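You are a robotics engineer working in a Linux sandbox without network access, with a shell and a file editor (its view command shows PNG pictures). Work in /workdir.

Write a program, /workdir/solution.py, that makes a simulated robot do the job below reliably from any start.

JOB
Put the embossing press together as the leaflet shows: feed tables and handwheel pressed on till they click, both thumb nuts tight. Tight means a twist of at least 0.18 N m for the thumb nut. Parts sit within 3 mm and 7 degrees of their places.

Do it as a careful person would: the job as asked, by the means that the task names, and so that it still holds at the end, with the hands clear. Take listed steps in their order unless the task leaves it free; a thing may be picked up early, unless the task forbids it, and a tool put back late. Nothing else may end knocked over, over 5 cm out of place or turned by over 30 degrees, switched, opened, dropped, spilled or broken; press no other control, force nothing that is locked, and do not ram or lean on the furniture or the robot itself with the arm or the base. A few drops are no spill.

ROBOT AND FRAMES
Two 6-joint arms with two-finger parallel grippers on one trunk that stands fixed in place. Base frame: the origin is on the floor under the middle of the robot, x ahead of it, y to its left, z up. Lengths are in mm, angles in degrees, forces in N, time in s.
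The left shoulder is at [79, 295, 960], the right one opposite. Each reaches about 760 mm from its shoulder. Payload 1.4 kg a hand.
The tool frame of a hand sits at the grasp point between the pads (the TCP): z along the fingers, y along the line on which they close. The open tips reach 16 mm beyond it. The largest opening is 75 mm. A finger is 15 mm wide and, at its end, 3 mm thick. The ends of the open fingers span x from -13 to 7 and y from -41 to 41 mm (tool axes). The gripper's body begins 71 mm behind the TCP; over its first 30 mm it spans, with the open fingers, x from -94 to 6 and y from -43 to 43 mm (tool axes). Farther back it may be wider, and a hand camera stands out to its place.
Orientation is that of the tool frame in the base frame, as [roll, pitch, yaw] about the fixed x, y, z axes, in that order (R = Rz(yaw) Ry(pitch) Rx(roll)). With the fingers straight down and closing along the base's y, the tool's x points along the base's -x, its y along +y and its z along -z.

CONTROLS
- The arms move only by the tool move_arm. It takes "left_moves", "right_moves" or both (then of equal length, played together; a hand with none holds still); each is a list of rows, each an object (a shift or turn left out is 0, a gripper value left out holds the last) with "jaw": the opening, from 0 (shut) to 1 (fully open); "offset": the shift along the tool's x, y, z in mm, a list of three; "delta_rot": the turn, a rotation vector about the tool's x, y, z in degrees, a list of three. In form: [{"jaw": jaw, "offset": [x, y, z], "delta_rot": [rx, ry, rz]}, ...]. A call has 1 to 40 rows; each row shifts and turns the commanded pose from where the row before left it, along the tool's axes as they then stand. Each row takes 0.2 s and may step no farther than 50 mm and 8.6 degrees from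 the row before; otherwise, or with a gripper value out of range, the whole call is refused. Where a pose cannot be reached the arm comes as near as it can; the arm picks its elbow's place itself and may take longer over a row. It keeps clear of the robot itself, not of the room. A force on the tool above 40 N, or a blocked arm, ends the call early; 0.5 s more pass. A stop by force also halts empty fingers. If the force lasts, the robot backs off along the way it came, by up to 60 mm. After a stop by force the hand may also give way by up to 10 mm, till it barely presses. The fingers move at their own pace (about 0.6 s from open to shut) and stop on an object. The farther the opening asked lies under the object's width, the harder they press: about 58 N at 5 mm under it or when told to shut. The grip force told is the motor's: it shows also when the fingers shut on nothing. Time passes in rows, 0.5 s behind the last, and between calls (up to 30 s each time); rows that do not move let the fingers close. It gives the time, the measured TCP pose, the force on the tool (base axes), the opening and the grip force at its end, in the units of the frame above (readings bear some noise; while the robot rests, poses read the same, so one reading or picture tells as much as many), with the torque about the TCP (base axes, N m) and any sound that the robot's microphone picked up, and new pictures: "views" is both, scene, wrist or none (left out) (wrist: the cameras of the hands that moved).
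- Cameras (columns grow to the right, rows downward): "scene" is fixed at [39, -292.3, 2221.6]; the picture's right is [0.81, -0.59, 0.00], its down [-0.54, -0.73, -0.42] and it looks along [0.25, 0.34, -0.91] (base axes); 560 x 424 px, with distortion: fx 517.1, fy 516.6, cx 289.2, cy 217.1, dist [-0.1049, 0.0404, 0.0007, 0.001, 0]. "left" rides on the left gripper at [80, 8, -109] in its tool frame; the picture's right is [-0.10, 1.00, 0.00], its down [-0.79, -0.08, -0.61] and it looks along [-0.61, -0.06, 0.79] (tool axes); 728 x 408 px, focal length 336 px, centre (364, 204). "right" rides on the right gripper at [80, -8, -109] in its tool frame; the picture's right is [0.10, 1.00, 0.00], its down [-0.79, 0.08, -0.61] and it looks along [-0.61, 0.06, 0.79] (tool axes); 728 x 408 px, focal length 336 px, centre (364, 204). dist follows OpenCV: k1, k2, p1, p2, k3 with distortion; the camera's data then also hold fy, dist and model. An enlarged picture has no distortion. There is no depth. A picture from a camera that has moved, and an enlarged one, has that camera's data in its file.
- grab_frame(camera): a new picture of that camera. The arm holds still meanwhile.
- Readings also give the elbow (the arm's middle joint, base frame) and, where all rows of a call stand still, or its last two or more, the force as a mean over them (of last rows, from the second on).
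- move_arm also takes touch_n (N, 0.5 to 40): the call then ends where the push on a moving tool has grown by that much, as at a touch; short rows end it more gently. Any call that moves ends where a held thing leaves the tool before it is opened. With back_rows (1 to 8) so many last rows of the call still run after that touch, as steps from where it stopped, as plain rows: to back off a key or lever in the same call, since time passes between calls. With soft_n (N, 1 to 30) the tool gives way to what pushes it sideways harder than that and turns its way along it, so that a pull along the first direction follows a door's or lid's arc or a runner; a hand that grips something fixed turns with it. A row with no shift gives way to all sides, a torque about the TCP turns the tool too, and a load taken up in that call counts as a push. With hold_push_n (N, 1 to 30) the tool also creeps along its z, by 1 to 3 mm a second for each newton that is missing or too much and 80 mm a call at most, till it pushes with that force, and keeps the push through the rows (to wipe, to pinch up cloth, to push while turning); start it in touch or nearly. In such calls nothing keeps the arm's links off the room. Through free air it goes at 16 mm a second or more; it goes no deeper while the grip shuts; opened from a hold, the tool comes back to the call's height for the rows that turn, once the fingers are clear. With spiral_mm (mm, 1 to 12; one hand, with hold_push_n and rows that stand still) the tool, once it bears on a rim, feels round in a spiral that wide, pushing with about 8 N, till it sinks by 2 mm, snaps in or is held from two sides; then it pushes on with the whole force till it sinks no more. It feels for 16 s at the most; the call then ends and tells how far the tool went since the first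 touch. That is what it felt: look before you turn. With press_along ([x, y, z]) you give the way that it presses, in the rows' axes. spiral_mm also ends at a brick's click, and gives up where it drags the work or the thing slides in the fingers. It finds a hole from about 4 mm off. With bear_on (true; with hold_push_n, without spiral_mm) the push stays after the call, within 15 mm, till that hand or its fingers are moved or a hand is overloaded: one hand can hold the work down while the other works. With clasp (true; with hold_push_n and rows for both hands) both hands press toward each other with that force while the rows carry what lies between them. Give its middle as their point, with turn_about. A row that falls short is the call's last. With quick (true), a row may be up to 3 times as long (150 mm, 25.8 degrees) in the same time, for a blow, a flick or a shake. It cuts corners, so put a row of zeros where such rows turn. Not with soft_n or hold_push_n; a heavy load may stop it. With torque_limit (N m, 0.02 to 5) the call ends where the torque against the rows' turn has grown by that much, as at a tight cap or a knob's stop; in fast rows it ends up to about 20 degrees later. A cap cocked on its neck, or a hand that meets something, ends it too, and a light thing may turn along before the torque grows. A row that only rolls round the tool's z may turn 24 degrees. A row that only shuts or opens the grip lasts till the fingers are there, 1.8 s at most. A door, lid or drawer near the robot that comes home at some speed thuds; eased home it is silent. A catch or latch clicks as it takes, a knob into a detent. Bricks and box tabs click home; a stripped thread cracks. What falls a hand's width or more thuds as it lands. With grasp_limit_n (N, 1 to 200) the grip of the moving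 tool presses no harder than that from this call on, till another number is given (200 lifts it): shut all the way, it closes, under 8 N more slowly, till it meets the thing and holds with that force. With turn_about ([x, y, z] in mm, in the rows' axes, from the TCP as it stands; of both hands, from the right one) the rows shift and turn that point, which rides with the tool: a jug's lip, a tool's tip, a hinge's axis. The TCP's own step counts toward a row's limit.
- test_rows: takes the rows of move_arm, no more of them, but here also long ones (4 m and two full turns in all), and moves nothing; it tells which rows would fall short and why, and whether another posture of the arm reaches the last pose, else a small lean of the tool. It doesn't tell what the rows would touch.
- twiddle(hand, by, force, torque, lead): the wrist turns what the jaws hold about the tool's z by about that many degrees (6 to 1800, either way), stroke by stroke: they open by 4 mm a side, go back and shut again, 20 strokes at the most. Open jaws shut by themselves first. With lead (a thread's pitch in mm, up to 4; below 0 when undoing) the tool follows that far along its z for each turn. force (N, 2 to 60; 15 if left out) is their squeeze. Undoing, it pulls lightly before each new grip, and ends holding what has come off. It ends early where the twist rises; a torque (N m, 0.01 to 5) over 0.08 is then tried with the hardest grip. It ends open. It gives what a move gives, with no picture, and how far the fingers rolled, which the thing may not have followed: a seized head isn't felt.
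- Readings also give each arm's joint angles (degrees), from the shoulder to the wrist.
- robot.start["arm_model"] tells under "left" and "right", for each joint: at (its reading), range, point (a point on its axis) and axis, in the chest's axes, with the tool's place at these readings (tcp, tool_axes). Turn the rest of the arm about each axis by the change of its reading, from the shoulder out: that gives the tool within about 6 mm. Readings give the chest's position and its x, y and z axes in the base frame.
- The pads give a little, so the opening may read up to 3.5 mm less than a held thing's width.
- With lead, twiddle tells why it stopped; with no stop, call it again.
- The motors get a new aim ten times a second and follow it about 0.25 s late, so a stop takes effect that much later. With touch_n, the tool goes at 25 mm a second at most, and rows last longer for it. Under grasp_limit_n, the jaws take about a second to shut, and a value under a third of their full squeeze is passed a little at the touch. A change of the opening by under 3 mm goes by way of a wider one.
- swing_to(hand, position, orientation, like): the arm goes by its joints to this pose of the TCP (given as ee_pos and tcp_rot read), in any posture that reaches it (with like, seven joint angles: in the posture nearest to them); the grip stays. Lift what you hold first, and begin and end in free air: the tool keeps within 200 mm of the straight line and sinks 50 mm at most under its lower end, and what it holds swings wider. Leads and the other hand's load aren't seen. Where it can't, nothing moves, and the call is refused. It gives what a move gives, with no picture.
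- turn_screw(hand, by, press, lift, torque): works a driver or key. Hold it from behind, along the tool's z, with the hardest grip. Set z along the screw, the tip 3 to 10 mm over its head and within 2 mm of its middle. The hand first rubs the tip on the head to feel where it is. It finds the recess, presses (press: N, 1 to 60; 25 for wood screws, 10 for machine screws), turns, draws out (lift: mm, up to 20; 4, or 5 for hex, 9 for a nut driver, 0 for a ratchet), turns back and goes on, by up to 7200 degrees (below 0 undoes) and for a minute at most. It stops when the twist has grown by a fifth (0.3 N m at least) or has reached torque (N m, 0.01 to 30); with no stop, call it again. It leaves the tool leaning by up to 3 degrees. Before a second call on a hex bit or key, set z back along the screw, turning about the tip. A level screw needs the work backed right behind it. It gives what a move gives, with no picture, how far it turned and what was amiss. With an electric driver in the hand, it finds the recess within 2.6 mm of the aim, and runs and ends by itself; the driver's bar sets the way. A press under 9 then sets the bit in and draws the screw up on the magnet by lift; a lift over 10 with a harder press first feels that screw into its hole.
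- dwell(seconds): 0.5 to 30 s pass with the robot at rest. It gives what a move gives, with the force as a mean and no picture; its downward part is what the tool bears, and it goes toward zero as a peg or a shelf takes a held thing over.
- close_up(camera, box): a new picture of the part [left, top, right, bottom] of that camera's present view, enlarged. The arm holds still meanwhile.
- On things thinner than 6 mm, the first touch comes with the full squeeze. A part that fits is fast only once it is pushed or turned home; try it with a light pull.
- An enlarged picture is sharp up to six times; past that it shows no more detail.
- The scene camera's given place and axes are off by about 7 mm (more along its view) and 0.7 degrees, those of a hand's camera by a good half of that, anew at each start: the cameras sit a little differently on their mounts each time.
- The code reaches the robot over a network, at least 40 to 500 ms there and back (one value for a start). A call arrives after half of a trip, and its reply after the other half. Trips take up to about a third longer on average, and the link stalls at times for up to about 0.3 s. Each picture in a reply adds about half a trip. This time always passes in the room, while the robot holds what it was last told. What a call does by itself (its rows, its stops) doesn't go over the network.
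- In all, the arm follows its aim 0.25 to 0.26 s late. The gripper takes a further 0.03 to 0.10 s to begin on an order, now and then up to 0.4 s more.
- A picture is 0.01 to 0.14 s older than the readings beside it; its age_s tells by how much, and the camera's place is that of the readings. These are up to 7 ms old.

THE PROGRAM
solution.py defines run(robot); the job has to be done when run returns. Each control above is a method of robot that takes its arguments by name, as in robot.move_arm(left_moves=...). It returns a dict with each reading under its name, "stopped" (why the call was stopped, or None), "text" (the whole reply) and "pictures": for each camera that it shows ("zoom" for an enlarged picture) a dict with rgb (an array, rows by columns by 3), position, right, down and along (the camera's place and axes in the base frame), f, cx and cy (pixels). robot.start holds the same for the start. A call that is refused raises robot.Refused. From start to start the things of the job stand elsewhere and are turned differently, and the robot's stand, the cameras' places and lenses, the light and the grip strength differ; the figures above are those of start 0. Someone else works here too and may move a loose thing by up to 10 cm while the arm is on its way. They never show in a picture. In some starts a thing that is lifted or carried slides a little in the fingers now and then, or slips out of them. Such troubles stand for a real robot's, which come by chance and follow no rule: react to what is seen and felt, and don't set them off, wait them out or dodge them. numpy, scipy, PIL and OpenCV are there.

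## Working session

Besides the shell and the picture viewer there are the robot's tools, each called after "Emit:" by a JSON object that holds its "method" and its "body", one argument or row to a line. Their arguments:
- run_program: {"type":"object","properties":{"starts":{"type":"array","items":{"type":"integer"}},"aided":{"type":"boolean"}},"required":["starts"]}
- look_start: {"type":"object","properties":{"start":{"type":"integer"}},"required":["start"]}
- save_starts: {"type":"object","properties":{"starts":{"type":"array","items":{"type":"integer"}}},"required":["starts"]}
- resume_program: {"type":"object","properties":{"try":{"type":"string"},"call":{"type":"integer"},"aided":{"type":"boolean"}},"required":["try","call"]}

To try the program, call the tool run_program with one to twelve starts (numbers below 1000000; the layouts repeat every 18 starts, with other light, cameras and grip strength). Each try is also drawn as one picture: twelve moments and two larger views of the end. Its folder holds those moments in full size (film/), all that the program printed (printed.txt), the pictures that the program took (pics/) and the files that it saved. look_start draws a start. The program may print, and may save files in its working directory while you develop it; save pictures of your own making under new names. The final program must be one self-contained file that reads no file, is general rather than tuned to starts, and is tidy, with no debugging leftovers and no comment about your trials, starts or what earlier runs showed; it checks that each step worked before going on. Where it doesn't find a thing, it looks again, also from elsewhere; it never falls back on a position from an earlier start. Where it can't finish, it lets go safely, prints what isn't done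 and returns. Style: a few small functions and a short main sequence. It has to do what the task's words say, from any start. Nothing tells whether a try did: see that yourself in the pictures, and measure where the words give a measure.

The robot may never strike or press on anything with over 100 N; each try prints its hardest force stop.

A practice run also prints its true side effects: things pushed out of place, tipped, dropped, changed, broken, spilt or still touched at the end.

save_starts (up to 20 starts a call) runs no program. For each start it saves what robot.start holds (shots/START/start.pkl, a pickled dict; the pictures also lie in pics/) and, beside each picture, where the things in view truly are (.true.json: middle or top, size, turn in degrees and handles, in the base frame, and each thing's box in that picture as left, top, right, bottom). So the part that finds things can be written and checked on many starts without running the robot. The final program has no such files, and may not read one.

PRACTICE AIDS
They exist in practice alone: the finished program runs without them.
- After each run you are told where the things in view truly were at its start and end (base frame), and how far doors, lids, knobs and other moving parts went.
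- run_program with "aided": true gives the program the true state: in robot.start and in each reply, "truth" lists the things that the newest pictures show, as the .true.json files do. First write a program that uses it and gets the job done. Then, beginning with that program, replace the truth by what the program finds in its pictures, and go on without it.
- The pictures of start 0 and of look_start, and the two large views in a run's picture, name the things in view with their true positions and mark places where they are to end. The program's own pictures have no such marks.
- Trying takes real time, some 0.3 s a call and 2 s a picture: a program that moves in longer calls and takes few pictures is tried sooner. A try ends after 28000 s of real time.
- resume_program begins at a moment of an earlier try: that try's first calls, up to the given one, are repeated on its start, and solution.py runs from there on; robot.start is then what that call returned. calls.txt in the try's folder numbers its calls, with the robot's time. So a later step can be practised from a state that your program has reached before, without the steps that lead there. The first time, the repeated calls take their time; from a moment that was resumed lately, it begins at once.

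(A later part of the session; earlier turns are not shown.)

```bash
cd /workdir; wc src/*; cat src/10* src/20* src/30*
```

```text
  215  1313  9737 src/10_geometry.py
  129   886  6582 src/20_vision.py
  205  1349 10154 src/30_search.py
  245  1578 12892 src/40_hand.py
  161  1170  7853 src/50_plan.py
  181  1210  9661 src/60_scene.py
  253  1713 13308 src/70_handling.py
  272  1399 11758 src/80_fitting.py
  118   416  4047 src/90_main.py
 1779 11034 85992 total
"""Puts the embossing press together.

Every part is a union of convex solids. The solids serve twice: their edges are
fitted to the hand cameras' pictures, and they keep planned hand poses clear.
Poses are 4x4 matrices in the base frame, in mm; angles are in degrees.
"""
from contextlib import suppress
from dataclasses import dataclass
from functools import lru_cache
from itertools import islice, product
from typing import Callable

import cv2
import numpy as np
from scipy.optimize import least_squares
from scipy.spatial import ConvexHull
from scipy.spatial.transform import Rotation


# ---------------------------------------------------------------- poses and solids

def pose(p=(0, 0, 0), R=np.eye(3)):
    T = np.eye(4)
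    T[:3, :3], T[:3, 3] = R, p
    return T


def shift(x=0, y=0, z=0):
    return pose((x, y, z))


def spin(vector):
    """The rotation by a vector in radians, as a pose."""
    return pose(R=cv2.Rodrigues(np.asarray(vector, float))[0])


def turn(axis, degrees):
    return spin(np.eye(3)["xyz".index(axis)] * np.radians(degrees))


def inv(T):
    return pose(-T[:3, :3].T @ T[:3, 3], T[:3, :3].T)


def apply(T, points):
    return np.asarray(points, float) @ T[:3, :3].T + T[:3, 3]


def gap(A, B):
    """The shift and the turn (radians) that lead from pose B to pose A, in base axes."""
    return np.r_[A[:3, 3] - B[:3, 3], Rotation.from_matrix(A[:3, :3] @ B[:3, :3].T).as_rotvec()]


def nudge(T, step):
    return pose(T[:3, 3] + step[:3], spin(step[3:])[:3, :3] @ T[:3, :3])


def moved(T, by):
    return pose(by) @ T


def unit(v):
    return v / (np.linalg.norm(v, axis=-1, keepdims=True) + 1e-12)


def apart(A, B):
    """The distance and the angle between two poses."""
    way = gap(A, B)
    return np.linalg.norm(way[:3]), np.degrees(np.linalg.norm(way[3:]))


def box(x0, x1, y0, y1, z0, z1):
    return np.array(list(product((x0, x1), (y0, y1), (z0, z1))), float)


def ring(radius, z, x=0, y=0, sides=28):
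    a = np.arange(sides) * 2 * np.pi / sides
    return np.c_[x + radius * np.cos(a), y + radius * np.sin(a), np.full(sides, float(z))]


def rod(radius, z0, z1, x=0, y=0, sides=28):
    return np.vstack([ring(radius, z, x, y, sides) for z in (z0, z1)])


def along_x(points):
    return points[:, [2, 0, 1]]


def prism(x0, x1, outline):
    return np.array([(x, y, z) for x in (x0, x1) for y, z in outline], float)


def paired(solids):
    return solids + [s * [-1, -1, 1] for s in solids]


class Shape:
    """Convex solids and lines drawn on them, with sample points along all their edges."""

    def __init__(self, solids, lines=(), spacing=1.5):
        self.solids, self.lines, self.planes, edges = solids, lines, [], []
        self.corners = np.vstack([*solids, *(points for points, _ in lines)])
        self.middle, self.half = (self.corners.min(0) + self.corners.max(0)) / 2, np.ptp(self.corners, axis=0) / 2
        self.radius = np.linalg.norm(self.half)
        for corners in solids:
            hull = ConvexHull(corners)
            normals = hull.equations[:, :3]
            self.planes.append(np.unique(hull.equations.round(5) + 0.0, axis=0))
            edges += [(*corners[np.delete(hull.simplices[f], k)], normals[f], normals[g])
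                      for (f, k), g in np.ndenumerate(hull.neighbors)
                      if g > f and normals[f] @ normals[g] < 0.9999]
        edges += [(points[i - 1], points[i], normal, normal) for points, normal in lines
                  for i in range(len(points) == 2, len(points))]
        samples = [(a + (b - a) * (k + 0.5) / n, unit(b - a), left, right) for a, b, left, right in edges
                   for n in [max(1, round(np.linalg.norm(b - a) / spacing))] for k in range(n)]
        P, D, A, B = np.array(samples, float).transpose(1, 0, 2)
        cos = (A * B).sum(1, keepdims=True)
        over_a = self.depth(P + 0.05 * A - 0.15 * unit(B - cos * A)) > 0
        over_b = self.depth(P + 0.05 * B - 0.15 * unit(A - cos * B)) > 0
        beyond = self.depth(P + 0.1 * (A + B)) > 0
        real = ~(over_a | over_b | beyond) | ((over_a != over_b) & beyond)
        self.points, self.runs, self.faces = P[real], D[real], (A[real], B[real])
        self.round = ((cos > 0.86) & (cos < 0.9999))[real, 0]

    def depth(self, points):
        """How deep the points lie inside; below zero outside."""
        inside = [-(points @ q[:, :3].T + q[:, 3]).max(-1) for q in self.planes]
        return np.max(inside + [np.full(points.shape[:-1], -1e3)], axis=0)

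    def hides(self, eye, points, grown=-0.12):
        hidden = np.zeros(len(points), bool)
        for q in self.planes:
            rate = (points - eye) @ q[:, :3].T + 1e-12
            t = (grown - q[:, :3] @ eye - q[:, 3]) / rate
            hidden |= np.where(rate < 0, t, 0).max(1) < np.where(rate > 0, t, 1).min(1).clip(max=1)
        return hidden

    def edges_from(self, eye, outline_only=False):
        """The indices of the edge samples that show from a point."""
        a, b = (((eye - self.points) * normal).sum(1) > 0 for normal in self.faces)
        facing = np.flatnonzero(np.where(self.round | outline_only, a != b, a | b))
        return facing[~self.hides(eye, self.points[facing])]


def joined(pieces):
    """One shape from several (shape, pose)."""
    return Shape([apply(T, corners) for shape, T in pieces for corners in shape.solids],
                 [(apply(T, points), T[:3, :3] @ normal) for shape, T in pieces for points, normal in shape.lines], spacing=2)


def clearance(shape, T, obstacles, enough=12):
    """The smallest distance from a shape to any of the (shape, pose) obstacles, up to `enough`."""
    for other, U in obstacles:
        if np.linalg.norm(apply(T, shape.middle) - apply(U, other.middle)) < shape.radius + other.radius + enough:
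            for a, b, relative in ((shape, other, inv(U) @ T), (other, shape, inv(T) @ U)):
                points = apply(relative, a.points)
                points = points[(np.abs(points - b.middle) < b.half + max(enough, 0)).all(1)]
                enough = min(enough, -b.depth(points).max(initial=-enough))
    return enough


# ---------------------------------------------------------------- the kit and the gripper
# The frame's origin is under the middle of its base; x runs along the rollers, z up.

def frame_shape():
    half = [box(44.1, 56, -21.5, 21.5, 12, 25.2),
            np.vstack([rod(3, 77.2, 94, 50, 13.5, 16), ring(1.6, 96, 50, 13.5, 16)])]
    for s in (1, -1):
        half += [prism(44.1, 56, [(s * 5.5, 25.2), (s * 21.5, 25.2), (s * 21.5, 77.2), (s * 7.5, 77.2), (s * 5.5, 75.2)]),
                 prism(44.1, 56, [(s * 21.5, 12), (s * 30, 12), (s * 21.5, 34)]),
                 box(s * 29.7, s * 32.5, 13.6, 60.6, 12, 16.5),
                 box(-29.7, 29.7, 37.1 + s * 20.7, 37.1 + s * 23.5, 12, 16.5)]
    return Shape([box(-62, 62, -66, 66, 0.7, 12)] + paired(half), spacing=2)


ROLLER = [along_x(rod(14.25, -36.1, 36.1)), along_x(rod(8, -43, 43))]
SHAPES = {
    "frame": frame_shape(),
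    "table": Shape([box(-29, 29, -20, 20, -15.2, 15.2)]),
    "steel": Shape(ROLLER + [along_x(rod(5, -62, 63)), along_x(rod(7.9, 63, 66)),
                             along_x(np.vstack([rod(4, 66, 76.4), ring(2.8, 77.9)]))]),
    "brass": Shape(ROLLER + [along_x(rod(5, -62, 62))]),
    "block": Shape([box(-6.9, 6.9, -4.6, 4.6, -9.15, 9.15)] + paired([box(6.9, 10.4, -9.65, 9.65, -5.5, 5.5)]), spacing=1),
    "bridge": Shape([box(-64, 64, -21.9, 21.9, 0, 7.9)] + paired([box(45.5, 54.5, -4.3, 4.3, -11.6, 0)]),
                    [(ring(3.5, 7.9, 50 * s, 13.5 * s, 16), (0, 0, 1)) for s in (1, -1)]),
    "nut": Shape([apply(turn("z", 15), rod(14.1, -5.85, 5.85, sides=12)), rod(6.9, -10, -5.85)],
                 [(ring(3.4, 5.85, sides=12), (0, 0, 1)), (ring(3.4, -10, sides=12), (0, 0, -1))], spacing=1),
    "wheel": Shape([along_x(apply(turn("z", 11.25), np.vstack([rod(23.85, -8.6, 6.6, sides=16), ring(23.5, 8.6, sides=16)])))],
                   [(along_x(ring(4.3, -8.6)), (-1, 0, 0)), (along_x(ring(9, 9.3)), (1, 0, 0))]),
    "board": Shape([box(-110, 110, -285, 285, -6, 0)], spacing=5),
    "bench": Shape([box(-900, 900, -900, 900, -200, -6)], spacing=900),
    "berth": Shape([box(-68, 68, -72, 72, 0, 46), box(-62, 62, -28, 28, 46, 102)], spacing=5),     # the frame with room to spare
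    "rest": Shape([rod(38, 0, 14, sides=12)], spacing=6),
    "leaflet": Shape([np.array([(24, 309, -6), (-133, 699, -6), *((x, y, z) for x, y in ((203, 381), (46, 771)) for z in (-6, 260))])],
                     spacing=15),
    "trunk": Shape([box(0, 166, -700, 700, 785, 864), rod(72, 860, 1100, 60, 300, 12), rod(72, 860, 1100, 60, -300, 12)], spacing=15),
}

FINGER_LINES = [[(7, 1.95, 13), (7.4, 5.15, -6)], [(7.4, 5.9, -12), (7.4, 16, -36)],
                [(-15.7, 0.6, 9), (-37.6, 0.6, -25)], [(6, 0.6, 15), (6, 2.6, 15)]]
FINGER_SECTIONS = [(15, -4, 2.5), (-9, -26, 5.7), (-35, -62, 15.5), (-46, -94, 20.5), (-60, -94, 21)]  # z, back, thickness


def on_both_fingers(points, opening):
    return [(np.array(points, float) + [0, opening / 2, 0]) * [1, s, 1] for s in (1, -1)]


@lru_cache(None)
def gripper_shape(*openings, whole=False):
    """The room that the fingers take at these openings, and their body; the whole hand also has the camera and the wrist."""
    sections = [list(product((7.3, back), (0, thick), (z,))) for z, back, thick in FINGER_SECTIONS]
    fingers = [np.vstack(places) for a, b in zip(sections, sections[1:])
               for places in zip(*(on_both_fingers(a + b, opening) for opening in openings))]
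    rest = [box(0, 104, -24, 24, -135, -100), box(-82, -6, -38, 38, -240, -100)] if whole else []
    return Shape(fingers + [box(-94, 0, -43, 43, -100, -54)] + rest, spacing=4)


# ---------------------------------------------------------------- fitting shapes to pictures

class View:
    """A hand camera's picture. `eye` is the camera's pose; `screens` are (shape, pose) that hide things."""

    def __init__(self, picture, eye, screens=()):
        self.rgb, self.f, self.eye, self.screens = picture["rgb"], picture["f"], eye, list(screens)
        self.centre = np.array([picture["cx"], picture["cy"]]) - 0.5
        self.size = np.array(self.rgb.shape[1::-1])
        self.image = np.log(cv2.GaussianBlur(self.rgb.astype(np.float32), (0, 0), 0.7) + 25)
        self.cache = {}

    def pixels(self, points):
        local = apply(inv(self.eye), points)
        return self.f * local[..., :2] / np.maximum(local[..., 2:], 1) + self.centre

    def ray(self, pixel):
        return unit(self.eye[:3, :3] @ np.r_[(pixel - self.centre) / self.f, 1])

    def shows(self, points, screens=()):
        u = self.pixels(points)
        free = (u > 3).all(1) & (u < self.size - 4).all(1)
        for shape, T in [*self.screens, *screens]:
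            if free.any():
                free[free] = ~shape.hides(apply(inv(T), self.eye[:3, 3]), apply(inv(T), points[free]), 0.5)
        return free

    def edges(self, shape, T, screens=(), outline_only=False):
        """The visible edge samples: their indices, pixels and normals in the picture."""
        k = shape.edges_from(apply(inv(T), self.eye[:3, 3]), outline_only)
        k = k[self.shows(apply(T, shape.points[k]), screens)]
        u = self.pixels(apply(T, shape.points[k]))
        run = unit(self.pixels(apply(T, shape.points[k] + 0.1 * shape.runs[k])) - u)
        return k, u, run[:, ::-1] * [-1, 1]

    def steps(self, u, normals, reach):
        """Where the colour steps along each normal, and by how much."""
        r = np.arange(-reach - 2, reach + 3)
        profile = 0
        for aside in (-1.5, 0, 1.5):
            grid = ((u + aside * normals[:, ::-1] * [1, -1])[:, None] + r[:, None] * normals[:, None]).astype(np.float32)
            profile = profile + cv2.remap(self.image, grid, None, cv2.INTER_LINEAR, borderMode=cv2.BORDER_REPLICATE) / 3
        slope = np.linalg.norm(profile[:, 2:] - profile[:, :-2], axis=2)
        a, b, c = slope[:, :-2], slope[:, 1:-1], slope[:, 2:]
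        peak = (b > a) & (b >= c)
        return r[2:-2] + peak * 0.5 * (a - c) / np.minimum(a - 2 * b + c, -1e-9), peak * b


PAD = 160   # pixels round the edge maps


@dataclass
class Fit:
    T: np.ndarray
    score: float = 0.0
    weight: np.ndarray = None   # how firmly the picture fixes the pose
    count: int = 0              # of the edge samples in view


def best(fits):
    return max(fits, key=lambda found: found.score)


def direction(normals, bins):
    return np.round(np.arctan2(normals[:, 1], normals[:, 0]) / np.pi * bins).astype(int) % bins


def fit(view, shape, T, doubt=(20, 20, 20, 10, 10, 10), axes=np.eye(3), screens=(), ranges=(6, 3.5, 2, 1.2),
        contrast=0.12, outline_only=False, expected=None):
    """Pull a shape's edges onto the picture's. `doubt` is the spread of the expected pose along and about `axes`."""
    expected = T if expected is None else expected
    both = np.kron(np.eye(2), axes)
    prior = both @ np.diag(12 / np.r_[doubt[:3], np.radians(doubt[3:])] ** 2) @ both.T
    R, eye = view.eye[:3, :3], view.eye[:3, 3]
    for spread in ranges:
        k, start, normals = view.edges(shape, T, screens, outline_only)
        if len(k) < 12:
            return Fit(T)
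        at, strength = view.steps(start, normals, int(2.5 * spread) + 1)
        strength = strength ** 2 / (strength ** 2 + contrast ** 2)
        for _ in range(5):
            points = apply(T, shape.points[k])
            off = at - ((view.pixels(points) - start) * normals).sum(1)[:, None]
            pull = strength * np.exp(-0.5 * (off / spread) ** 2)
            chosen = np.arange(len(k)), pull.argmax(1)
            local = (points - eye) @ R
            rate = (np.c_[normals, -(normals * local[:, :2]).sum(1) / local[:, 2]] * view.f / local[:, 2:]) @ R.T
            J = np.c_[rate, np.cross(points - T[:3, 3], rate)]
            weighted = J.T * pull[chosen] / spread ** 2
            T = nudge(T, np.linalg.solve(weighted @ J + prior, weighted @ off[chosen] + prior @ gap(expected, T)))
    return Fit(T, pull[chosen].mean(), weighted @ J, len(k))


def edge_maps(view, bins=8):
    """For each direction of a normal, how much of an edge lies near each pixel."""
    if "edges" not in view.cache:
        gx, gy = (cv2.Sobel(view.image, -1, k, 1 - k) / 4 for k in (1, 0))
        maps = []
        for a in np.arange(bins) * np.pi / bins:
            across, along = (np.linalg.norm(gx * np.cos(b) + gy * np.sin(b), axis=2) for b in (a, a + np.pi / 2))
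            m = np.maximum(across - 1.5 * along, 0).astype(np.float32) ** 2
            maps.append(cv2.GaussianBlur(cv2.dilate(m / (m + 0.15 ** 2), np.ones((3, 3))), (0, 0), 1.5))
        view.cache["edges"] = np.pad(maps, ((0, 0), (PAD, PAD), (PAD, PAD)))
    return view.cache["edges"]


def slide(view, shape, T, reach, screens=()):
    """Shift a shape across the picture, by up to `reach` mm, to where its edges match best."""
    eye, centre = view.eye[:3, 3], apply(T, shape.middle)
    maps, reach = edge_maps(view), min(int(reach * view.f / np.linalg.norm(centre - eye)), PAD)
    _, u, normals = view.edges(shape, T, screens)
    every = len(u) // 250 + 1
    votes = np.zeros((2 * reach + 1,) * 2, np.float32)
    for (x, y), b in zip(u[::every].round().astype(int) + PAD, direction(normals[::every], len(maps))):
        votes += maps[b, y - reach:y + reach + 1, x - reach:x + reach + 1]
    y, x = np.unravel_index(votes.argmax(), votes.shape)
    swing = spin(np.cross(unit(centre - eye), view.ray(view.pixels(centre) + [x - reach, y - reach])))
    return Fit(pose(eye) @ swing @ pose(-eye) @ T, votes.max() / max(len(u[::every]), 12))


def locate(view, shape, T, reach, screens=(), doubt=None):
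    """Find a shape that lies within `reach` mm of its expected pose; far searches also try it rolled and nearer or farther."""
    doubt = doubt or ((6, 6, 6, 2.5, 2.5, 3) if reach > 8 else (6, 6, 6, 1.2, 1.2, 2))
    ray = unit(apply(T, shape.middle) - view.eye[:3, 3])
    tries = product((0, -5, 5), (0, -4, 4)) if reach > 8 else [(0, 0)]
    slid = [slide(view, shape, nudge(T, np.r_[ray * depth, ray * np.radians(roll)]), reach, screens) for depth, roll in tries]
    return best(fit(view, shape, start.T, doubt, screens=screens) for start in sorted(slid, key=lambda found: -found.score)[:3])


# ---------------------------------------------------------------- searching pictures

BOARD_HEIGHT = 766
CELL = 2.5      # mm, of the map of the table
MAP = np.stack(np.meshgrid(np.arange(150, 750, CELL), np.arange(-550, 550, CELL), BOARD_HEIGHT, indexing="ij"), -1)[:, :, 0]


def silhouette(view, things):
    """The pixels that these (shape, pose) cover."""
    mask = np.zeros(view.rgb.shape[:2], np.uint8)
    for shape, T in things:
        for corners in shape.solids:
            cv2.fillConvexPoly(mask, cv2.convexHull(view.pixels(apply(T, corners)).clip(-9999, 9999).astype(np.int32)), 1)
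    return mask


def from_above(view, known=()):
    """The picture's colours on the map, and where on the map neither the hand nor a known thing is in the way."""
    free, u = cv2.erode(1 - silhouette(view, [*view.screens, *known]), np.ones((7, 7))), view.pixels(MAP).astype(np.float32)
    return cv2.remap(view.image, u, None, cv2.INTER_LINEAR), cv2.remap(free, u, None, cv2.INTER_NEAREST) > 0


def blur(mask, mm):
    return cv2.GaussianBlur(mask.astype(np.float32), (0, 0), mm / CELL)


def peak(heat):
    return MAP[np.unravel_index(heat.argmax(), heat.shape)]


def on_board(points, board, margin=0):
    return (np.abs(apply(inv(board), points)[..., :2]) < SHAPES["board"].half[:2] + margin).all(-1)


def spot_board(view):
    """The dark rectangle on the bright table."""
    colours, free = from_above(view)
    if free.mean() < 0.1:
        return Fit(np.eye(4))
    light = colours.mean(2) - np.percentile(colours.mean(2)[free], 90)
    grey = free & (np.ptp(colours - np.median(colours[free], axis=0), axis=2) < 0.22)
    dark = (grey & (light < -0.4) & (light > -1.3)) * 1.0 - (grey & (light > -0.3))
    fits = []
    for yaw in (-8, 0, 8):
        T = pose(MAP.mean((0, 1))) @ turn("z", yaw)
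        pattern = 2.0 * on_board(MAP, T) - on_board(MAP, T, 40)
        heat = cv2.filter2D(dark, -1, pattern, borderType=cv2.BORDER_CONSTANT)
        fits.append(fit_board(view, pose(peak(heat)) @ turn("z", yaw)))
    return max(fits, key=lambda f: f.score)


def fit_board(view, T):
    return fit(view, SHAPES["board"], T, (40, 40, 30, 5, 5, 5), ranges=(20, 14, 9, 6, 4, 2.5, 1.5), contrast=0.5, outline_only=True)


def board_colour(view, board):
    colours, free = from_above(view)
    bare = free & on_board(MAP, board, -8)
    return np.median(colours[bare] if bare.any() else view.image.reshape(-1, 3), axis=0)


def tinted(tint, colours, light):
    """Which colours have a tint. They count from the board's colour, and their light from that of the surroundings."""
    red, green, blue = np.moveaxis(colours, -1, 0)
    grey = np.ptp(colours, axis=-1) < 0.25
    return {"teal": np.minimum(green, blue) - red > 0.25,
            "purple": (red - green > 0.1) & (blue - green > 0.12),
            "yellow": (red - blue > 0.45) & (green - blue > 0.25),
            "black": grey & (light < -0.3),
            "pale": grey & (light > 0.2)}[tint]


def blobs(view, name, board, known, count):
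    """The places near the board where most of a kind's colour lies together."""
    look, (colours, free) = LOOKS[name], from_above(view, known)
    inside, light = on_board(MAP, board), colours.mean(2) * free
    for area in (inside & free, ~inside & free):
        light[area] -= np.median(light[area]) if area.any() else 0
    light -= (cv2.medianBlur((128 + 80 * light).clip(0, 255).astype(np.uint8), 41) - 128.0) / 80
    if look.tint == "pale":     # on the white table, shaded faces show it
        light = np.where(inside | (light < -0.7), light, 1.7 * abs(light))
    near = on_board(MAP, board, 190) & (np.linalg.norm(MAP - view.eye[:3, 3], axis=2) < 400 + 3 * look.size)
    mask = tinted(look.tint, colours - board_colour(view, board), light) & free & near
    mask = cv2.morphologyEx(mask.astype(np.uint8), cv2.MORPH_OPEN, np.ones((3, 3) if look.size > 30 else (2, 2)))
    heat = (blur(mask, look.size / 3) - blur(mask, look.size)) * (0.6 + 0.4 * blur(on_board(MAP, board, 70), 30))
    for _ in range(count):
        if heat.max() < 0.1:
            return
        place, eye = peak(heat), view.eye[:3, 3]
        heat[np.linalg.norm(MAP - place, axis=2) < max(look.size, 30)] = 0
        yield place + (eye - place) * look.middle / (eye - place)[2]


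def lying(shape, R, floor):
    """The pose of a shape that is turned so and touches the floor, over the origin."""
    return shift(z=floor - apply(R, shape.corners)[:, 2].min()) @ R


def floor_gap(shape, T, board):
    """How far a shape hangs over the board or the table; below zero it is sunk in."""
    corners = apply(T, shape.corners)
    return (corners[:, 2] - board[2, 3] + 6 * ~on_board(corners, board)).min()


def raised_along_sight(view, T, by):
    sight = T[:3, 3] - view.eye[:3, 3]
    return moved(T, sight * by / sight[2])


def merit(view, shape, found, screens):
    """A fit's score, weighed by how clearly the colour steps across its outline, all round and where it is weakest."""
    _, u, normals = view.edges(shape, found.T, screens, outline_only=True)
    if len(u) < 12:
        return 0

    def step(image, pixels):
        sides = cv2.remap(image, np.float32([u + pixels * normals, u - pixels * normals]), None, cv2.INTER_NEAREST,
                          borderMode=cv2.BORDER_REPLICATE)
        return np.linalg.norm((1.0 * sides[0] - sides[1]).reshape(len(u), -1), axis=1)

    width = max(2.5, view.f / 260)
    outer = step(silhouette(view, [(shape, found.T)]), width) > 0
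    contrast = np.minimum(step(view.image, width), step(view.image, 0.6 * width))[outer] ** 2
    support, bins = contrast / (contrast + 0.2 ** 2), direction(normals[outer], 4)
    parts = [support[bins == b].mean() for b in set(bins) if np.mean(bins == b) > 0.12]
    return found.score * (support.mean() + min(parts)) / 2 if parts else 0


def recognise(view, name, shape, place, board, known):
    """The best fit of a shape near a place, of all the ways in which it can lie."""
    eye, look, slid = view.eye[:3, 3], LOOKS[name], []
    floor = board[2, 3] - (0 if on_board(place, board, 15) else 6)
    for rest, period in look.rests:
        for yaw in np.arange(0, period, 10 if shape.radius > 60 else 15):
            T = lying(shape, turn("z", yaw) @ rest, floor)
            middle = apply(T, shape.middle)
            T = moved(T, place + (eye - place) * (middle - place)[2] / (eye - place)[2] - middle)
            slid.append(slide(view, shape, T, look.size / 2, known))
    fits = [fit(view, shape, start.T, (12, 12, 12, 9, 9, 9), screens=known, ranges=(9, 6, 3.5, 2, 1.2))
            for start in sorted(slid, key=lambda found: -found.score)[:12]]
    return max(fits, key=lambda found: merit(view, shape, found, known))


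def belief(view, name, found, known, grey):
    """From 1 up, a fit is as clear as a good one of its kind, mostly in sight and filled with its kind's colour."""
    shape, look = SHAPES[name], LOOKS[name]
    colours = view.image[silhouette(view, [(shape, found.T)]) > silhouette(view, view.screens)] - grey
    if not found.count or not len(colours):
        return 0
    seen = found.count / len(shape.edges_from(apply(inv(found.T), view.eye[:3, 3])))
    share = tinted(look.tint, colours, colours.mean(1)).mean()
    return merit(view, shape, found, known) / look.clear * min(1, seen / 0.9) * min(1, share / look.share)


def lettering(view, frame):
    """Evidence that the maker's name is on the side of the frame that the leaflet shows in front."""
    evidence, spots = 0, np.array(list(product(np.arange(-55, 55, 0.7), [66], (5, 6, 7, 8))))
    for side in (-1, 1):
        face = apply(frame, spots * [1, side, 1])
        facing, shown = unit(view.eye[:3, 3] - face.mean(0)) @ frame[:3, 1] * side, view.shows(face)
        if facing > 0.2 and shown.mean() > 0.8:
            red, green, _ = cv2.remap(view.image, view.pixels(face[shown]).astype(np.float32)[None], None, cv2.INTER_LINEAR)[0].T
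            teal, out = green - red, abs(spots[shown, 0])
            lettered = np.mean(teal[out < 24] < 0.55 * np.median(teal[out > 33])) > 0.12
            evidence += facing * (-side if lettered else side)
    return evidence


def cap_outward(view, wheel):
    """The wheel's pose with its cap on the side that the picture shows it on, and how squarely a face is seen."""
    facing = unit(view.eye[:3, 3] - wheel[:3, 3]) @ wheel[:3, 0]
    face = apply(wheel, along_x(np.vstack([ring(r, 9 * np.sign(facing), sides=4 * r) for r in range(1, 19)])))
    red, green, blue = cv2.remap(view.image, view.pixels(face).astype(np.float32)[None], None, cv2.INTER_LINEAR)[0].T
    purple, middle = red + blue - 2 * green, np.linalg.norm(face - face.mean(0), axis=1) < 12.5
    plain = np.mean(abs(purple[middle] - np.median(purple[~middle])) > 0.5 * np.median(purple[~middle]))
    return wheel @ turn("z", 180 * ((plain > 0.3) != (facing > 0))), abs(facing) * view.shows(face).mean()


@dataclass
class Look:
    """How a kind of thing looks when it lies about."""
    tint: str
    size: float
    middle: float           # the height of its middle over the board
    clear: float = 0.5      # the merit of a good fit
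    share: float = 0.8      # of its pixels that have the tint
    rests: tuple = ()       # the ways it can lie, each with the turn after which it looks the same


LEVEL = np.eye(4)
SURE = 0.45     # the score from which a fit near the expected pose counts
LOOKS = {
    "frame": Look("teal", 110, 25, rests=[(LEVEL, 180)]),
    "bridge": Look("teal", 60, 15, 0.65, 0.8, [(LEVEL, 180)]),
    "wheel": Look("purple", 45, 24, 0.5, 0.9, [(LEVEL, 360)]),
    "nut": Look("purple", 28, 9, 0.42, 0.85, [(LEVEL, 30), (turn("x", 31), 360)]),
    "brass": Look("yellow", 45, 14, 0.4, 0.5, [(LEVEL, 180)]),
    "steel": Look("pale", 50, 14, 0.36, 0.35, [(LEVEL, 360)]),
    "table": Look("pale", 50, 15, 0.48, 0.65, [(LEVEL, 180), (turn("x", 10), 360), (turn("y", 9), 360)]),
    "block": Look("black", 24, 9, 0.42, 0.45, [(LEVEL, 180), (turn("x", 30), 360), (turn("y", 40), 360), (turn("y", 90), 180),
                                               (turn("x", 90), 180)]),
    "rest": Look("yellow", 45, 10),
}
```

```bash
cd /workdir; cat src/40* src/50*
```

```text
# ---------------------------------------------------------------- the arms

UP = np.array([0, 0, 1.0])
DOWN = turn("y", 180)
LIMITS = np.array([(-140, 140), (-88, 118), (38, 175), (-88, 88), (-88, 88), (-118, 118)])  # a straighter elbow is unsteady
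STRETCHED = np.where(LIMITS == 38, 28, LIMITS)      # where nothing else reaches
FRICTION = np.array([0.27, 0.85, 0.4, 0.45, 0.45, 0.42])   # degrees by which a moving joint trails its aim
STIFFNESS = np.array([80, 80, 80, 10, 10, 10]) * 1000      # N mm a radian
TRAVEL_HEIGHT = BOARD_HEIGHT + 150


class Trouble(Exception):
    """Something went wrong that a fresh try may mend."""


class Misfit(Trouble):
    """A part has to be taken out of the press again."""


class Lost(Trouble):
    """A part has to be looked for again."""

    def __init__(self, part, reason):
        super().__init__(reason)
        self.part = part


def tool_pose(q, shoulder):
    """Forward kinematics. Joints: swivel, shoulder, elbow, wrist pitch, wrist tilt, roll."""
    return (pose(shoulder) @ turn("z", q[0]) @ shift(20) @ turn("y", q[1]) @ shift(z=264) @ turn("y", q[2])
            @ shift(-60, 0, 245) @ turn("y", q[3]) @ shift(z=74) @ turn("x", q[4]) @ turn("z", q[5]) @ shift(44, 0, 166.7))


def joints(T, shoulder):
    """Inverse kinematics for one pose or an array of them."""
    x, z = T[..., :3, 0], T[..., :3, 2]
    wrist = T[..., :3, 3] - 44 * x - 166.7 * z - shoulder
    swivel = np.arctan2(wrist[..., 1], wrist[..., 0])
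    c, s = np.cos(swivel), np.sin(swivel)
    tilt = np.arcsin(np.clip(z[..., 0] * s - z[..., 1] * c, -1, 1))
    pitch = np.arctan2(z[..., 0] * c + z[..., 1] * s, z[..., 2]) % (2 * np.pi)
    out = np.hypot(wrist[..., 0], wrist[..., 1]) - 20 - 74 * np.sin(pitch)
    up = wrist[..., 2] - 74 * np.cos(pitch)
    forearm = np.hypot(60, 245)
    bend = np.arccos(np.clip((out ** 2 + up ** 2 - 264 ** 2 - forearm ** 2) / (2 * 264 * forearm), -1, 1))
    lift = np.arctan2(out, up) - np.arctan2(forearm * np.sin(bend), 264 + forearm * np.cos(bend))
    elbow = bend + np.arctan2(60, 245)
    ahead = np.stack([c * np.cos(pitch), s * np.cos(pitch), -np.sin(pitch)], -1)
    roll = np.arctan2((np.cross(ahead, x) * z).sum(-1), (ahead * x).sum(-1))
    return np.degrees(np.stack([swivel, lift, elbow, pitch - lift - elbow, tilt, roll], -1))


def between(A, B, step, swing):
    """Poses on the straight way from A to B, at most `step` mm and `swing` degrees apart."""
    way = gap(B, A)
    count = int(max(np.linalg.norm(way[:3]) / step, np.degrees(np.linalg.norm(way[3:])) / swing) - 1e-6) + 1
    return [nudge(A, way * (k + 1) / count) for k in range(count)]


class Hand:
    """One arm. `read` and `aim` are the poses that its motors report and were told; `pose` is where it truly is."""

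    def __init__(self, robot, side):
        self.robot, self.side, self.sign = robot, side, 1 if side == "left" else -1
        self.shoulder = np.array([60, 300 * self.sign, 960.0])
        self.bias, self.trim = np.zeros(6), np.zeros(6)     # by joint: of the readings, and of the commands
        self.held, self.parked, self.heard = None, False, ""
        self.note(robot.start)
        self.aim = self.read
        self.mount_camera(robot.start["pictures"][side])

    def note(self, reply):
        position, rotation, self.torque, self.width, self.squeeze = (
            reply[f"{self.side}_{key}"] for key in ("ee_pos", "tcp_rot", "torque", "grip_width", "grasp_force"))
        self.read = pose(position, Rotation.from_euler("xyz", rotation, degrees=True).as_matrix())
        self.heard += "".join(line for line in reply["text"].splitlines() if line.startswith("heard"))
        return reply

    def mount_camera(self, picture):
        """Find how the camera sits from where it sees the fingers."""
        axes = Rotation.from_matrix(np.c_[picture["right"], picture["down"], picture["along"]]).as_matrix()
        nominal = inv(self.read) @ pose(picture["position"], axes)
        lines = [(line, (1, 0, 0)) for points in FINGER_LINES for line in on_both_fingers(points, self.width)]
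        view, fingers = View(picture, nominal), Shape([], lines, spacing=0.7)
        found = best(fit(view, fingers, shift(x, y), (4, 4, 4, 0.03, 0.03, 0.03), ranges=(8, 5, 3, 2, 1.2))
                     for x, y in product((-4, 0, 4), repeat=2))
        self.mount = inv(found.T) @ nominal
        self.focal, self.half = picture["f"], np.array([picture["cx"], picture["cy"]])

    @property
    def q(self):
        return joints(self.read, self.shoulder)

    @property
    def pose(self):
        return tool_pose(self.q + self.bias, self.shoulder)

    def solve(self, T):
        """The joint readings at which the tool truly has a pose."""
        return joints(T, self.shoulder) - self.bias

    def reading_for(self, T):
        return tool_pose(self.solve(T), self.shoulder)

    def margin(self, T, limits=LIMITS):
        """How many degrees the joints have to spare at a pose; below zero it is out of reach."""
        q = self.solve(T)
        return np.minimum(q - limits[:, 0], limits[:, 1] - q).min(-1)

    def meets_trunk(self, T):
        return clearance(gripper_shape(75, whole=True), self.reading_for(T), [(SHAPES["trunk"], np.eye(4))], 3) < 3

    def leant(self, T, degrees):
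        """The pose with its fingers leant away from the shoulder."""
        return nudge(T, np.r_[0, 0, 0, unit(np.cross(T[:3, 3] - self.shoulder, UP)) * np.radians(degrees)])

    def raised(self, T, height=TRAVEL_HEIGHT):
        """The pose over T at a height, leant as far as the wrist needs."""
        options = np.array([self.leant(moved(T, UP * max(0, height - T[2, 3])), lean) for lean in range(0, 60, 3)])
        return options[self.margin(options).clip(max=3).argmax()]

    def column(self, T):
        """The way up from a pose to the height of travel."""
        return [self.raised(T, height) for height in np.arange(TRAVEL_HEIGHT, T[2, 3] + 8, -16)[::-1]]

    def viewpoint(self, target, yaw, distance):
        """A high pose from which the camera sees the target past the fingers."""
        options = []
        for lean, aside, scale in product(range(-10, 60, 10), (0, 20, -20, 45, -45), (1, 0.85, 1.15)):
            R = pose(R=self.leant(pose(target) @ turn("z", yaw + aside) @ DOWN, lean)[:3, :3])
            T = moved(R, target - apply(R @ self.mount, unit(np.array([0, -0.2, 1])) * distance * scale))
            if T[2, 3] >= TRAVEL_HEIGHT and self.margin(T) > 4:
                options.append(((lean / 25) ** 2 + (aside / 20) ** 2 + abs(scale - 1) / 0.15, T))
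        return next((T for _, T in sorted(options, key=lambda option: option[0]) if not self.meets_trunk(T)), None)

    @property
    def empty(self):
        return not self.held or self.width < min(KINDS[self.held.kind].widths.values()) - 6

    @property
    def clicked(self):
        return self.heard.rfind("snap") > self.heard.rfind("pop")

    def check(self, reply):
        if reply["stopped"] or (self.held and self.empty):
            raise Trouble(f"the {self.side} arm: {reply['stopped'] or 'the part has slipped out'}")

    def follow(self, aims=(), opening=None, rest=0, **options):
        """Command the tool through these aims."""
        aims = [T for A, B in zip([self.aim, *aims], aims) for T in between(A, B, 45, 8.4)]
        aims += [aims[-1] if aims else self.aim] * rest
        for first in range(0, len(aims), 40):
            chunk = aims[first:first + 40]
            steps = [gap(inv(A) @ B, np.eye(4)) for A, B in zip([self.aim, *chunk], chunk)]
            rows = [{"offset": s[:3].round(3).tolist(), "delta_rot": np.degrees(s[3:]).round(4).tolist()} for s in steps]
            if opening is not None:
                rows[0]["jaw"] = float(np.clip(opening / 75, 0, 1))
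            reply = self.note(self.robot.move_arm(**{f"{self.side}_moves": rows}, **options))
            self.aim = self.read if reply["stopped"] or "out of reach" in reply["text"] else chunk[-1]
            self.check(reply)

    def jaws(self, opening, force=200):
        self.follow(opening=opening, rest=3, grasp_limit_n=force)

    def give(self, q, force=(0, 0, 0), torque=(0, 0, 0)):
        """How far the soft joints must be led for the tool to bear its load and push with a force (N) and a torque (N mm)."""
        T = tool_pose(q, self.shoulder)
        weight = UP * (KINDS[self.held.kind].weight if self.held else 0)
        lever = T[:3, :3] @ self.held.grip[:3, 3] if self.held else np.zeros(3)
        rates = np.array([gap(tool_pose(q + 0.01 * e, self.shoulder), T) for e in np.eye(6)]) / np.radians(0.01)
        return np.degrees(rates @ np.r_[weight + force, np.cross(lever, weight) + torque] / STIFFNESS)

    def glide(self, goals, step=3, swing=3, push=(0, 0, 0), **options):
        """Move through true poses, each joint led by its friction, its load and a push."""
        path = self.solve(np.array([T for A, B in zip([self.pose, *goals], goals) for T in between(A, B, step, swing)]))
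        lead = joints(self.aim, self.shoulder) - self.q - self.trim - self.give(self.q)
        strained, lead = lead - lead.clip(-FRICTION, FRICTION), lead.clip(-FRICTION, FRICTION)
        aims = []
        for k, change in enumerate(np.diff([self.q, *path], axis=0)):
            lead, share = (lead + 4 * change).clip(-FRICTION, FRICTION), min(1, (k + 1) / 2)
            effort = self.give(path[k], share * np.array(push)) + (1 - share) * strained
            aims.append(tool_pose(path[k] + self.trim + lead + effort, self.shoulder))
        self.follow(aims, **options)

    def land(self, T, tries=1, way=UP, up=7, side=3, tolerance=0.5):
        """Come to a pose exactly: always from the same side, and again with what was missed added."""
        top = moved(T, way * up + side * unit(np.cross(UP, T[:3, 3] - self.shoulder)))
        for _ in range(tries):
            far = apart(top, self.pose)[0] > 14
            self.glide(between(self.pose, top, 15 if far else 5, 5) + between(top, T, 2.5, 2), 16, 6)
            miss = gap(T, self.pose)
            if np.linalg.norm(miss[:3]) > 14:
                raise Trouble(f"the {self.side} hand is held up")
            self.trim += 0.5 * (self.solve(T) - self.q)
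            along = miss[:3] @ way
            if np.abs(miss[:3] - way * along).max() < tolerance and abs(along) < 2 and apart(T, self.pose)[1] < 1:
                return

    def rise(self):
        if self.pose[2, 3] < TRAVEL_HEIGHT - 15:
            self.glide(self.column(self.pose), 17, 8)

    def travel(self, T, opening=None):
        """Go by the joints to a high pose. The last, absolute command makes the aim certain again."""
        self.rise()
        a, b, self.parked = self.q + self.bias, joints(T, self.shoulder), False
        path = [self.raised(tool_pose(q, self.shoulder)) for q in np.linspace(a, b, int((abs(a - b) / [4, 4, 4, 6, 6, 7.5]).max()) + 2)[1:]]
        self.follow([self.reading_for(P) for P in path], opening)
        aim, self.trim = self.reading_for(T), np.zeros(6)
        with suppress(self.robot.Refused):
            reply = self.note(self.robot.swing_to(hand=self.side, position=aim[:3, 3].tolist(),
                                                  orientation=Rotation.from_matrix(aim[:3, :3]).as_euler("xyz", True).tolist()))
            self.aim = self.read if reply["stopped"] else aim
            self.check(reply)

    def descend(self, T, opening=None, **landing):
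        """Travel to over a pose, unless the hand is there already, and come down to it."""
        column = self.column(T)[::-1] or [T]
        distance, degrees = apart(T, self.pose)
        if opening or distance > 30 or degrees > 8:
            self.travel(column[0], opening)
            if column[2:]:
                self.glide(column[1:-1], 17, 8)
        self.land(T, **landing)

    def park(self):
        if not self.parked:
            self.travel(shift(230, 440 * self.sign, 980) @ turn("z", 30 * self.sign) @ DOWN)
            self.parked = True

    def look(self, points=None, border=25):
        """A picture, enlarged around these points if any are given."""
        eye = self.pose @ self.mount
        if points is None:
            picture = self.robot.grab_frame(camera=self.side)["pictures"][self.side]
        else:
            local = apply(inv(eye), points)
            u = np.clip(self.focal * local[:, :2] / np.maximum(local[:, 2:], 1), -self.half, self.half)
            reach = self.half * np.clip(((np.ptp(u, axis=0) / 2 + border) / self.half).max(), 0.2, 0.98)
            centre = self.half + np.clip((u.min(0) + u.max(0)) / 2, reach - self.half, self.half - reach)
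            area = np.r_[centre - reach, centre + reach].round().astype(int).tolist()
            picture = self.robot.close_up(camera=self.side, box=area)["pictures"]["zoom"]
        return View(picture, eye, [(gripper_shape(round(self.width)), self.pose)])


# ---------------------------------------------------------------- choosing grasps

@dataclass
class Kind:
    """How a kind of part is held and put in. Heights count from its seat, along the way in."""
    widths: dict        # by the yaw of the fingers' closing line, 0 for the part's y
    centres: list       # the points that the pads may close on
    shifts: tuple       # of the grasp, across the closing line
    stances: list       # turns that leave the part looking the same
    entry: float = 0    # where it first meets the press
    sunk: float = 0     # where it is surely in
    release: float = 0  # where the fingers let go
    weight: float = 0   # N
    slack: float = 7    # by how much the fingers open to let go
    roll: float = 0     # where the wrist had best stand at the seat, to turn it from there
    way: tuple = (0, 0, 1)
    comfort: float = 13         # the cost of a move from which it is better laid down and taken anew
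    skews: tuple = (0,)         # by how much the closing fingers may have to swivel it
    tilts: tuple = (-50, 50)    # of the grasps with which it hangs well and the camera sees it go in


HALF_TURNS = [np.eye(4), turn("z", 180)]
ROLLS = [turn("x", a) for a in (0, 12, -12, 24, -24)]
KINDS = {
    "frame": Kind({90: 11.9}, [(50, 0, 57), (-50, 0, 57)], (0,), [np.eye(4)], weight=15.8, slack=20, tilts=(-40, 40)),
    "table": Kind({0: 40, 90: 58}, [(0, 0, 2)], (0, 9, -9), HALF_TURNS, 4.5, 2.8, slack=12),
    "steel": Kind({0: 28}, [(0, 0, 1.5)], (0, -10, 10, 20), ROLLS, 54, 45, 21, 2.5, comfort=26),
    "block": Kind({90: 21, 0: 20}, [(0, 0, 2), (0, 0, 4.5)], (0,),
                  [a @ b for a in HALF_TURNS for b in (np.eye(4), turn("x", 180))], 42, 38.5, 6.5),
    "brass": Kind({0: 28}, [(0, 0, 0)], (0, -10, 10, 20), [a @ b for a in HALF_TURNS for b in ROLLS], 25, 16, -1, 2.3, comfort=26),
    "bridge": Kind({0: 43.8}, [(0, 0, 5)], (0,), HALF_TURNS, 19, 15, weight=1.2, skews=(0, 20, -20), tilts=(0, 40)),
    "nut": Kind({0: 27}, [(0, 0, 1), (0, 0, 3.5)], (0,), [turn("z", a) for a in range(0, 360, 30)], 10, 8.2, 4,
                slack=17, roll=-85, tilts=(-20, 10)),
    "wheel": Kind({0: 47}, [(0, 0, 0)], (0,), [turn("x", a) for a in np.arange(0, 360, 22.5)], 12, 6, slack=14, way=(1, 0, 0)),
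}
PAD_CENTRE = 9      # mm ahead of the TCP
TURNING_GRIP = turn("y", -15) @ DOWN @ shift(z=-11.3)    # on a nut; it puts the wrist right over the stud
HOVER = 42          # mm over a grasp, where the hand takes its last look


@dataclass(eq=False)
class Part:
    kind: str
    T: np.ndarray
    grip: np.ndarray = None     # its pose in the tool's axes while a hand holds it
    seat: np.ndarray = None     # its pose in the frame's axes once it is in
    laid: int = 0               # how often it has been laid down

    @property
    def shape(self):
        return SHAPES[self.kind]


@dataclass
class Grasp:
    T: np.ndarray       # the tool in the part's axes
    width: float
    tilt: float = 0
    skew: float = 0
    cost: float = 0

    @property
    def opening(self):
        return min(75, self.width + 14 + abs(self.skew) // 2)

    @property
    def take(self):
        """The tool in the part's axes before the fingers close."""
        return turn("z", self.skew) @ self.T


@dataclass
class Move:
    """Which hand takes a part how, from which pose to which."""
    cost: float = np.inf
    hand: Hand = None
    part: Part = None
    grasp: Grasp = None
    start: np.ndarray = None
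    goal: np.ndarray = None
    seat: np.ndarray = None     # the goal in the frame's axes, if it is a seat


@lru_cache(None)
def grasps(name):
    kind = KINDS[name]
    return [Grasp(pose(centre) @ turn("z", yaw + side) @ shift(-forward) @ turn("y", tilt) @ DOWN @ shift(z=-PAD_CENTRE),
                  width, tilt, skew, abs(forward) / 15 + abs(skew) / 4 + (centre[2] - kind.centres[0][2]) * 0.8)
            for (yaw, width), centre, side, forward, tilt, skew
            in product(kind.widths.items(), kind.centres, (0, 180), kind.shifts, range(-180, 180, 10), kind.skews)]


def working_grasps(name):
    low, high = KINDS[name].tilts
    return [grasp for grasp in grasps(name) if low <= grasp.tilt <= high and (name != "block" or grasp.width > 20)]


def stroke(hand, nut):
    """The longest run of tool poses, clockwise round a nut, that a hand reaches."""
    tools = np.array([nut @ turn("z", -yaw) @ TURNING_GRIP for yaw in np.arange(0, 720, 7.5)])
    runs = np.flatnonzero(np.diff(np.r_[False, hand.margin(tools) > 4, False])).reshape(-1, 2)
    return max((list(tools[first:last]) for first, last in runs), key=len, default=[])


def strain(hand, tools, lifts, roll=0):
    """What it costs an arm to take each of these poses and to lift it; infinite where it can't."""
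    poses = np.array([pose(lift) @ tools for lift in lifts])
    margin, least = (hand.margin(poses, limits).min(0) for limits in (LIMITS, STRETCHED))
    lean = np.degrees(np.arccos(-tools[..., 2, 2].clip(-1, 1)))
    cost = ((16 - margin).clip(min=0) / 8) ** 2 + (lean / 28) ** 2 + 3 * abs(tools[..., 2, 1])
    cost += ((hand.solve(tools)[..., 5] - roll) / (35 if roll else 150)) ** 2
    return np.where((least < 3) | (lean > 65), np.inf, cost)


def crowding(hand, poses, openings, obstacles):
    """What it costs a hand to pass these poses among the obstacles; infinite if it can't."""
    room = 7
    for T in poses:
        room = clearance(gripper_shape(*openings, whole=True), T, obstacles, room)
        if room < 0 or hand.meets_trunk(T):
            return np.inf
    return ((7 - room) / 2.5) ** 2 + 4 * max(0, 1.5 - room)


def roomiest(hand, tools, costs, limit, lifts, openings, obstacles):
    """Of these tool poses, the one that costs least with its crowding, if under the limit."""
    choice = np.inf, None
    for k in np.argsort(costs)[:12]:
        if costs[k] < min(limit, choice[0]):
            poses = [moved(tools[k], lift) for lift in lifts]
            poses.append(hand.raised(poses[-1], poses[-1][2, 3] + 45))
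            choice = min(choice, (costs[k] + crowding(hand, poses, openings, obstacles), k), key=lambda c: c[0])
    return choice


def plan_move(part, choices, goals, prices, lifts, obstacles, limit=np.inf, roll=0):
    """The cheapest way to take a part, by one of these grasps, to one of these goals. Each hand has its prices for the goals."""
    kind, goals, takeoff, options = KINDS[part.kind], np.reshape(goals, (-1, 4, 4)), [0 * UP, 18 * UP, HOVER * UP], []
    starts, tools = part.T @ np.array(kind.stances), np.array([grasp.T for grasp in choices])[:, None]
    for hand, price in prices.items() if len(goals) else ():
        picks = strain(hand, starts @ np.array([grasp.take for grasp in choices])[:, None], takeoff)
        usable = np.flatnonzero(picks.min(1) < limit)
        costs = strain(hand, goals @ tools[usable], lifts, roll) + price
        for twist in (-roll, -2 * roll) if roll else ():
            costs += 8 * (hand.margin(goals @ turn("z", -twist) @ tools[usable], STRETCHED) < 8)
        for k, there in zip(usable, costs):
            options.append((choices[k].cost + picks[k].min() + there.min(), hand, choices[k], picks[k], there))
    move = Move()
    for least, hand, grasp, here, there in sorted(options, key=lambda option: option[0]):
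        spare = min(limit, move.cost) - grasp.cost
        if least - grasp.cost >= spare:
            break
        b, goal = roomiest(hand, goals @ grasp.T, there, spare - here.min(), lifts,
                           (grasp.width, grasp.width + kind.slack), obstacles)
        if b < spare:
            a, start = roomiest(hand, starts @ grasp.take, here, spare - b, takeoff, (grasp.width, grasp.opening), obstacles)
            if a + b < spare:
                move = Move(grasp.cost + a + b, hand, part, grasp, starts[start], goals[goal])
    return move
```

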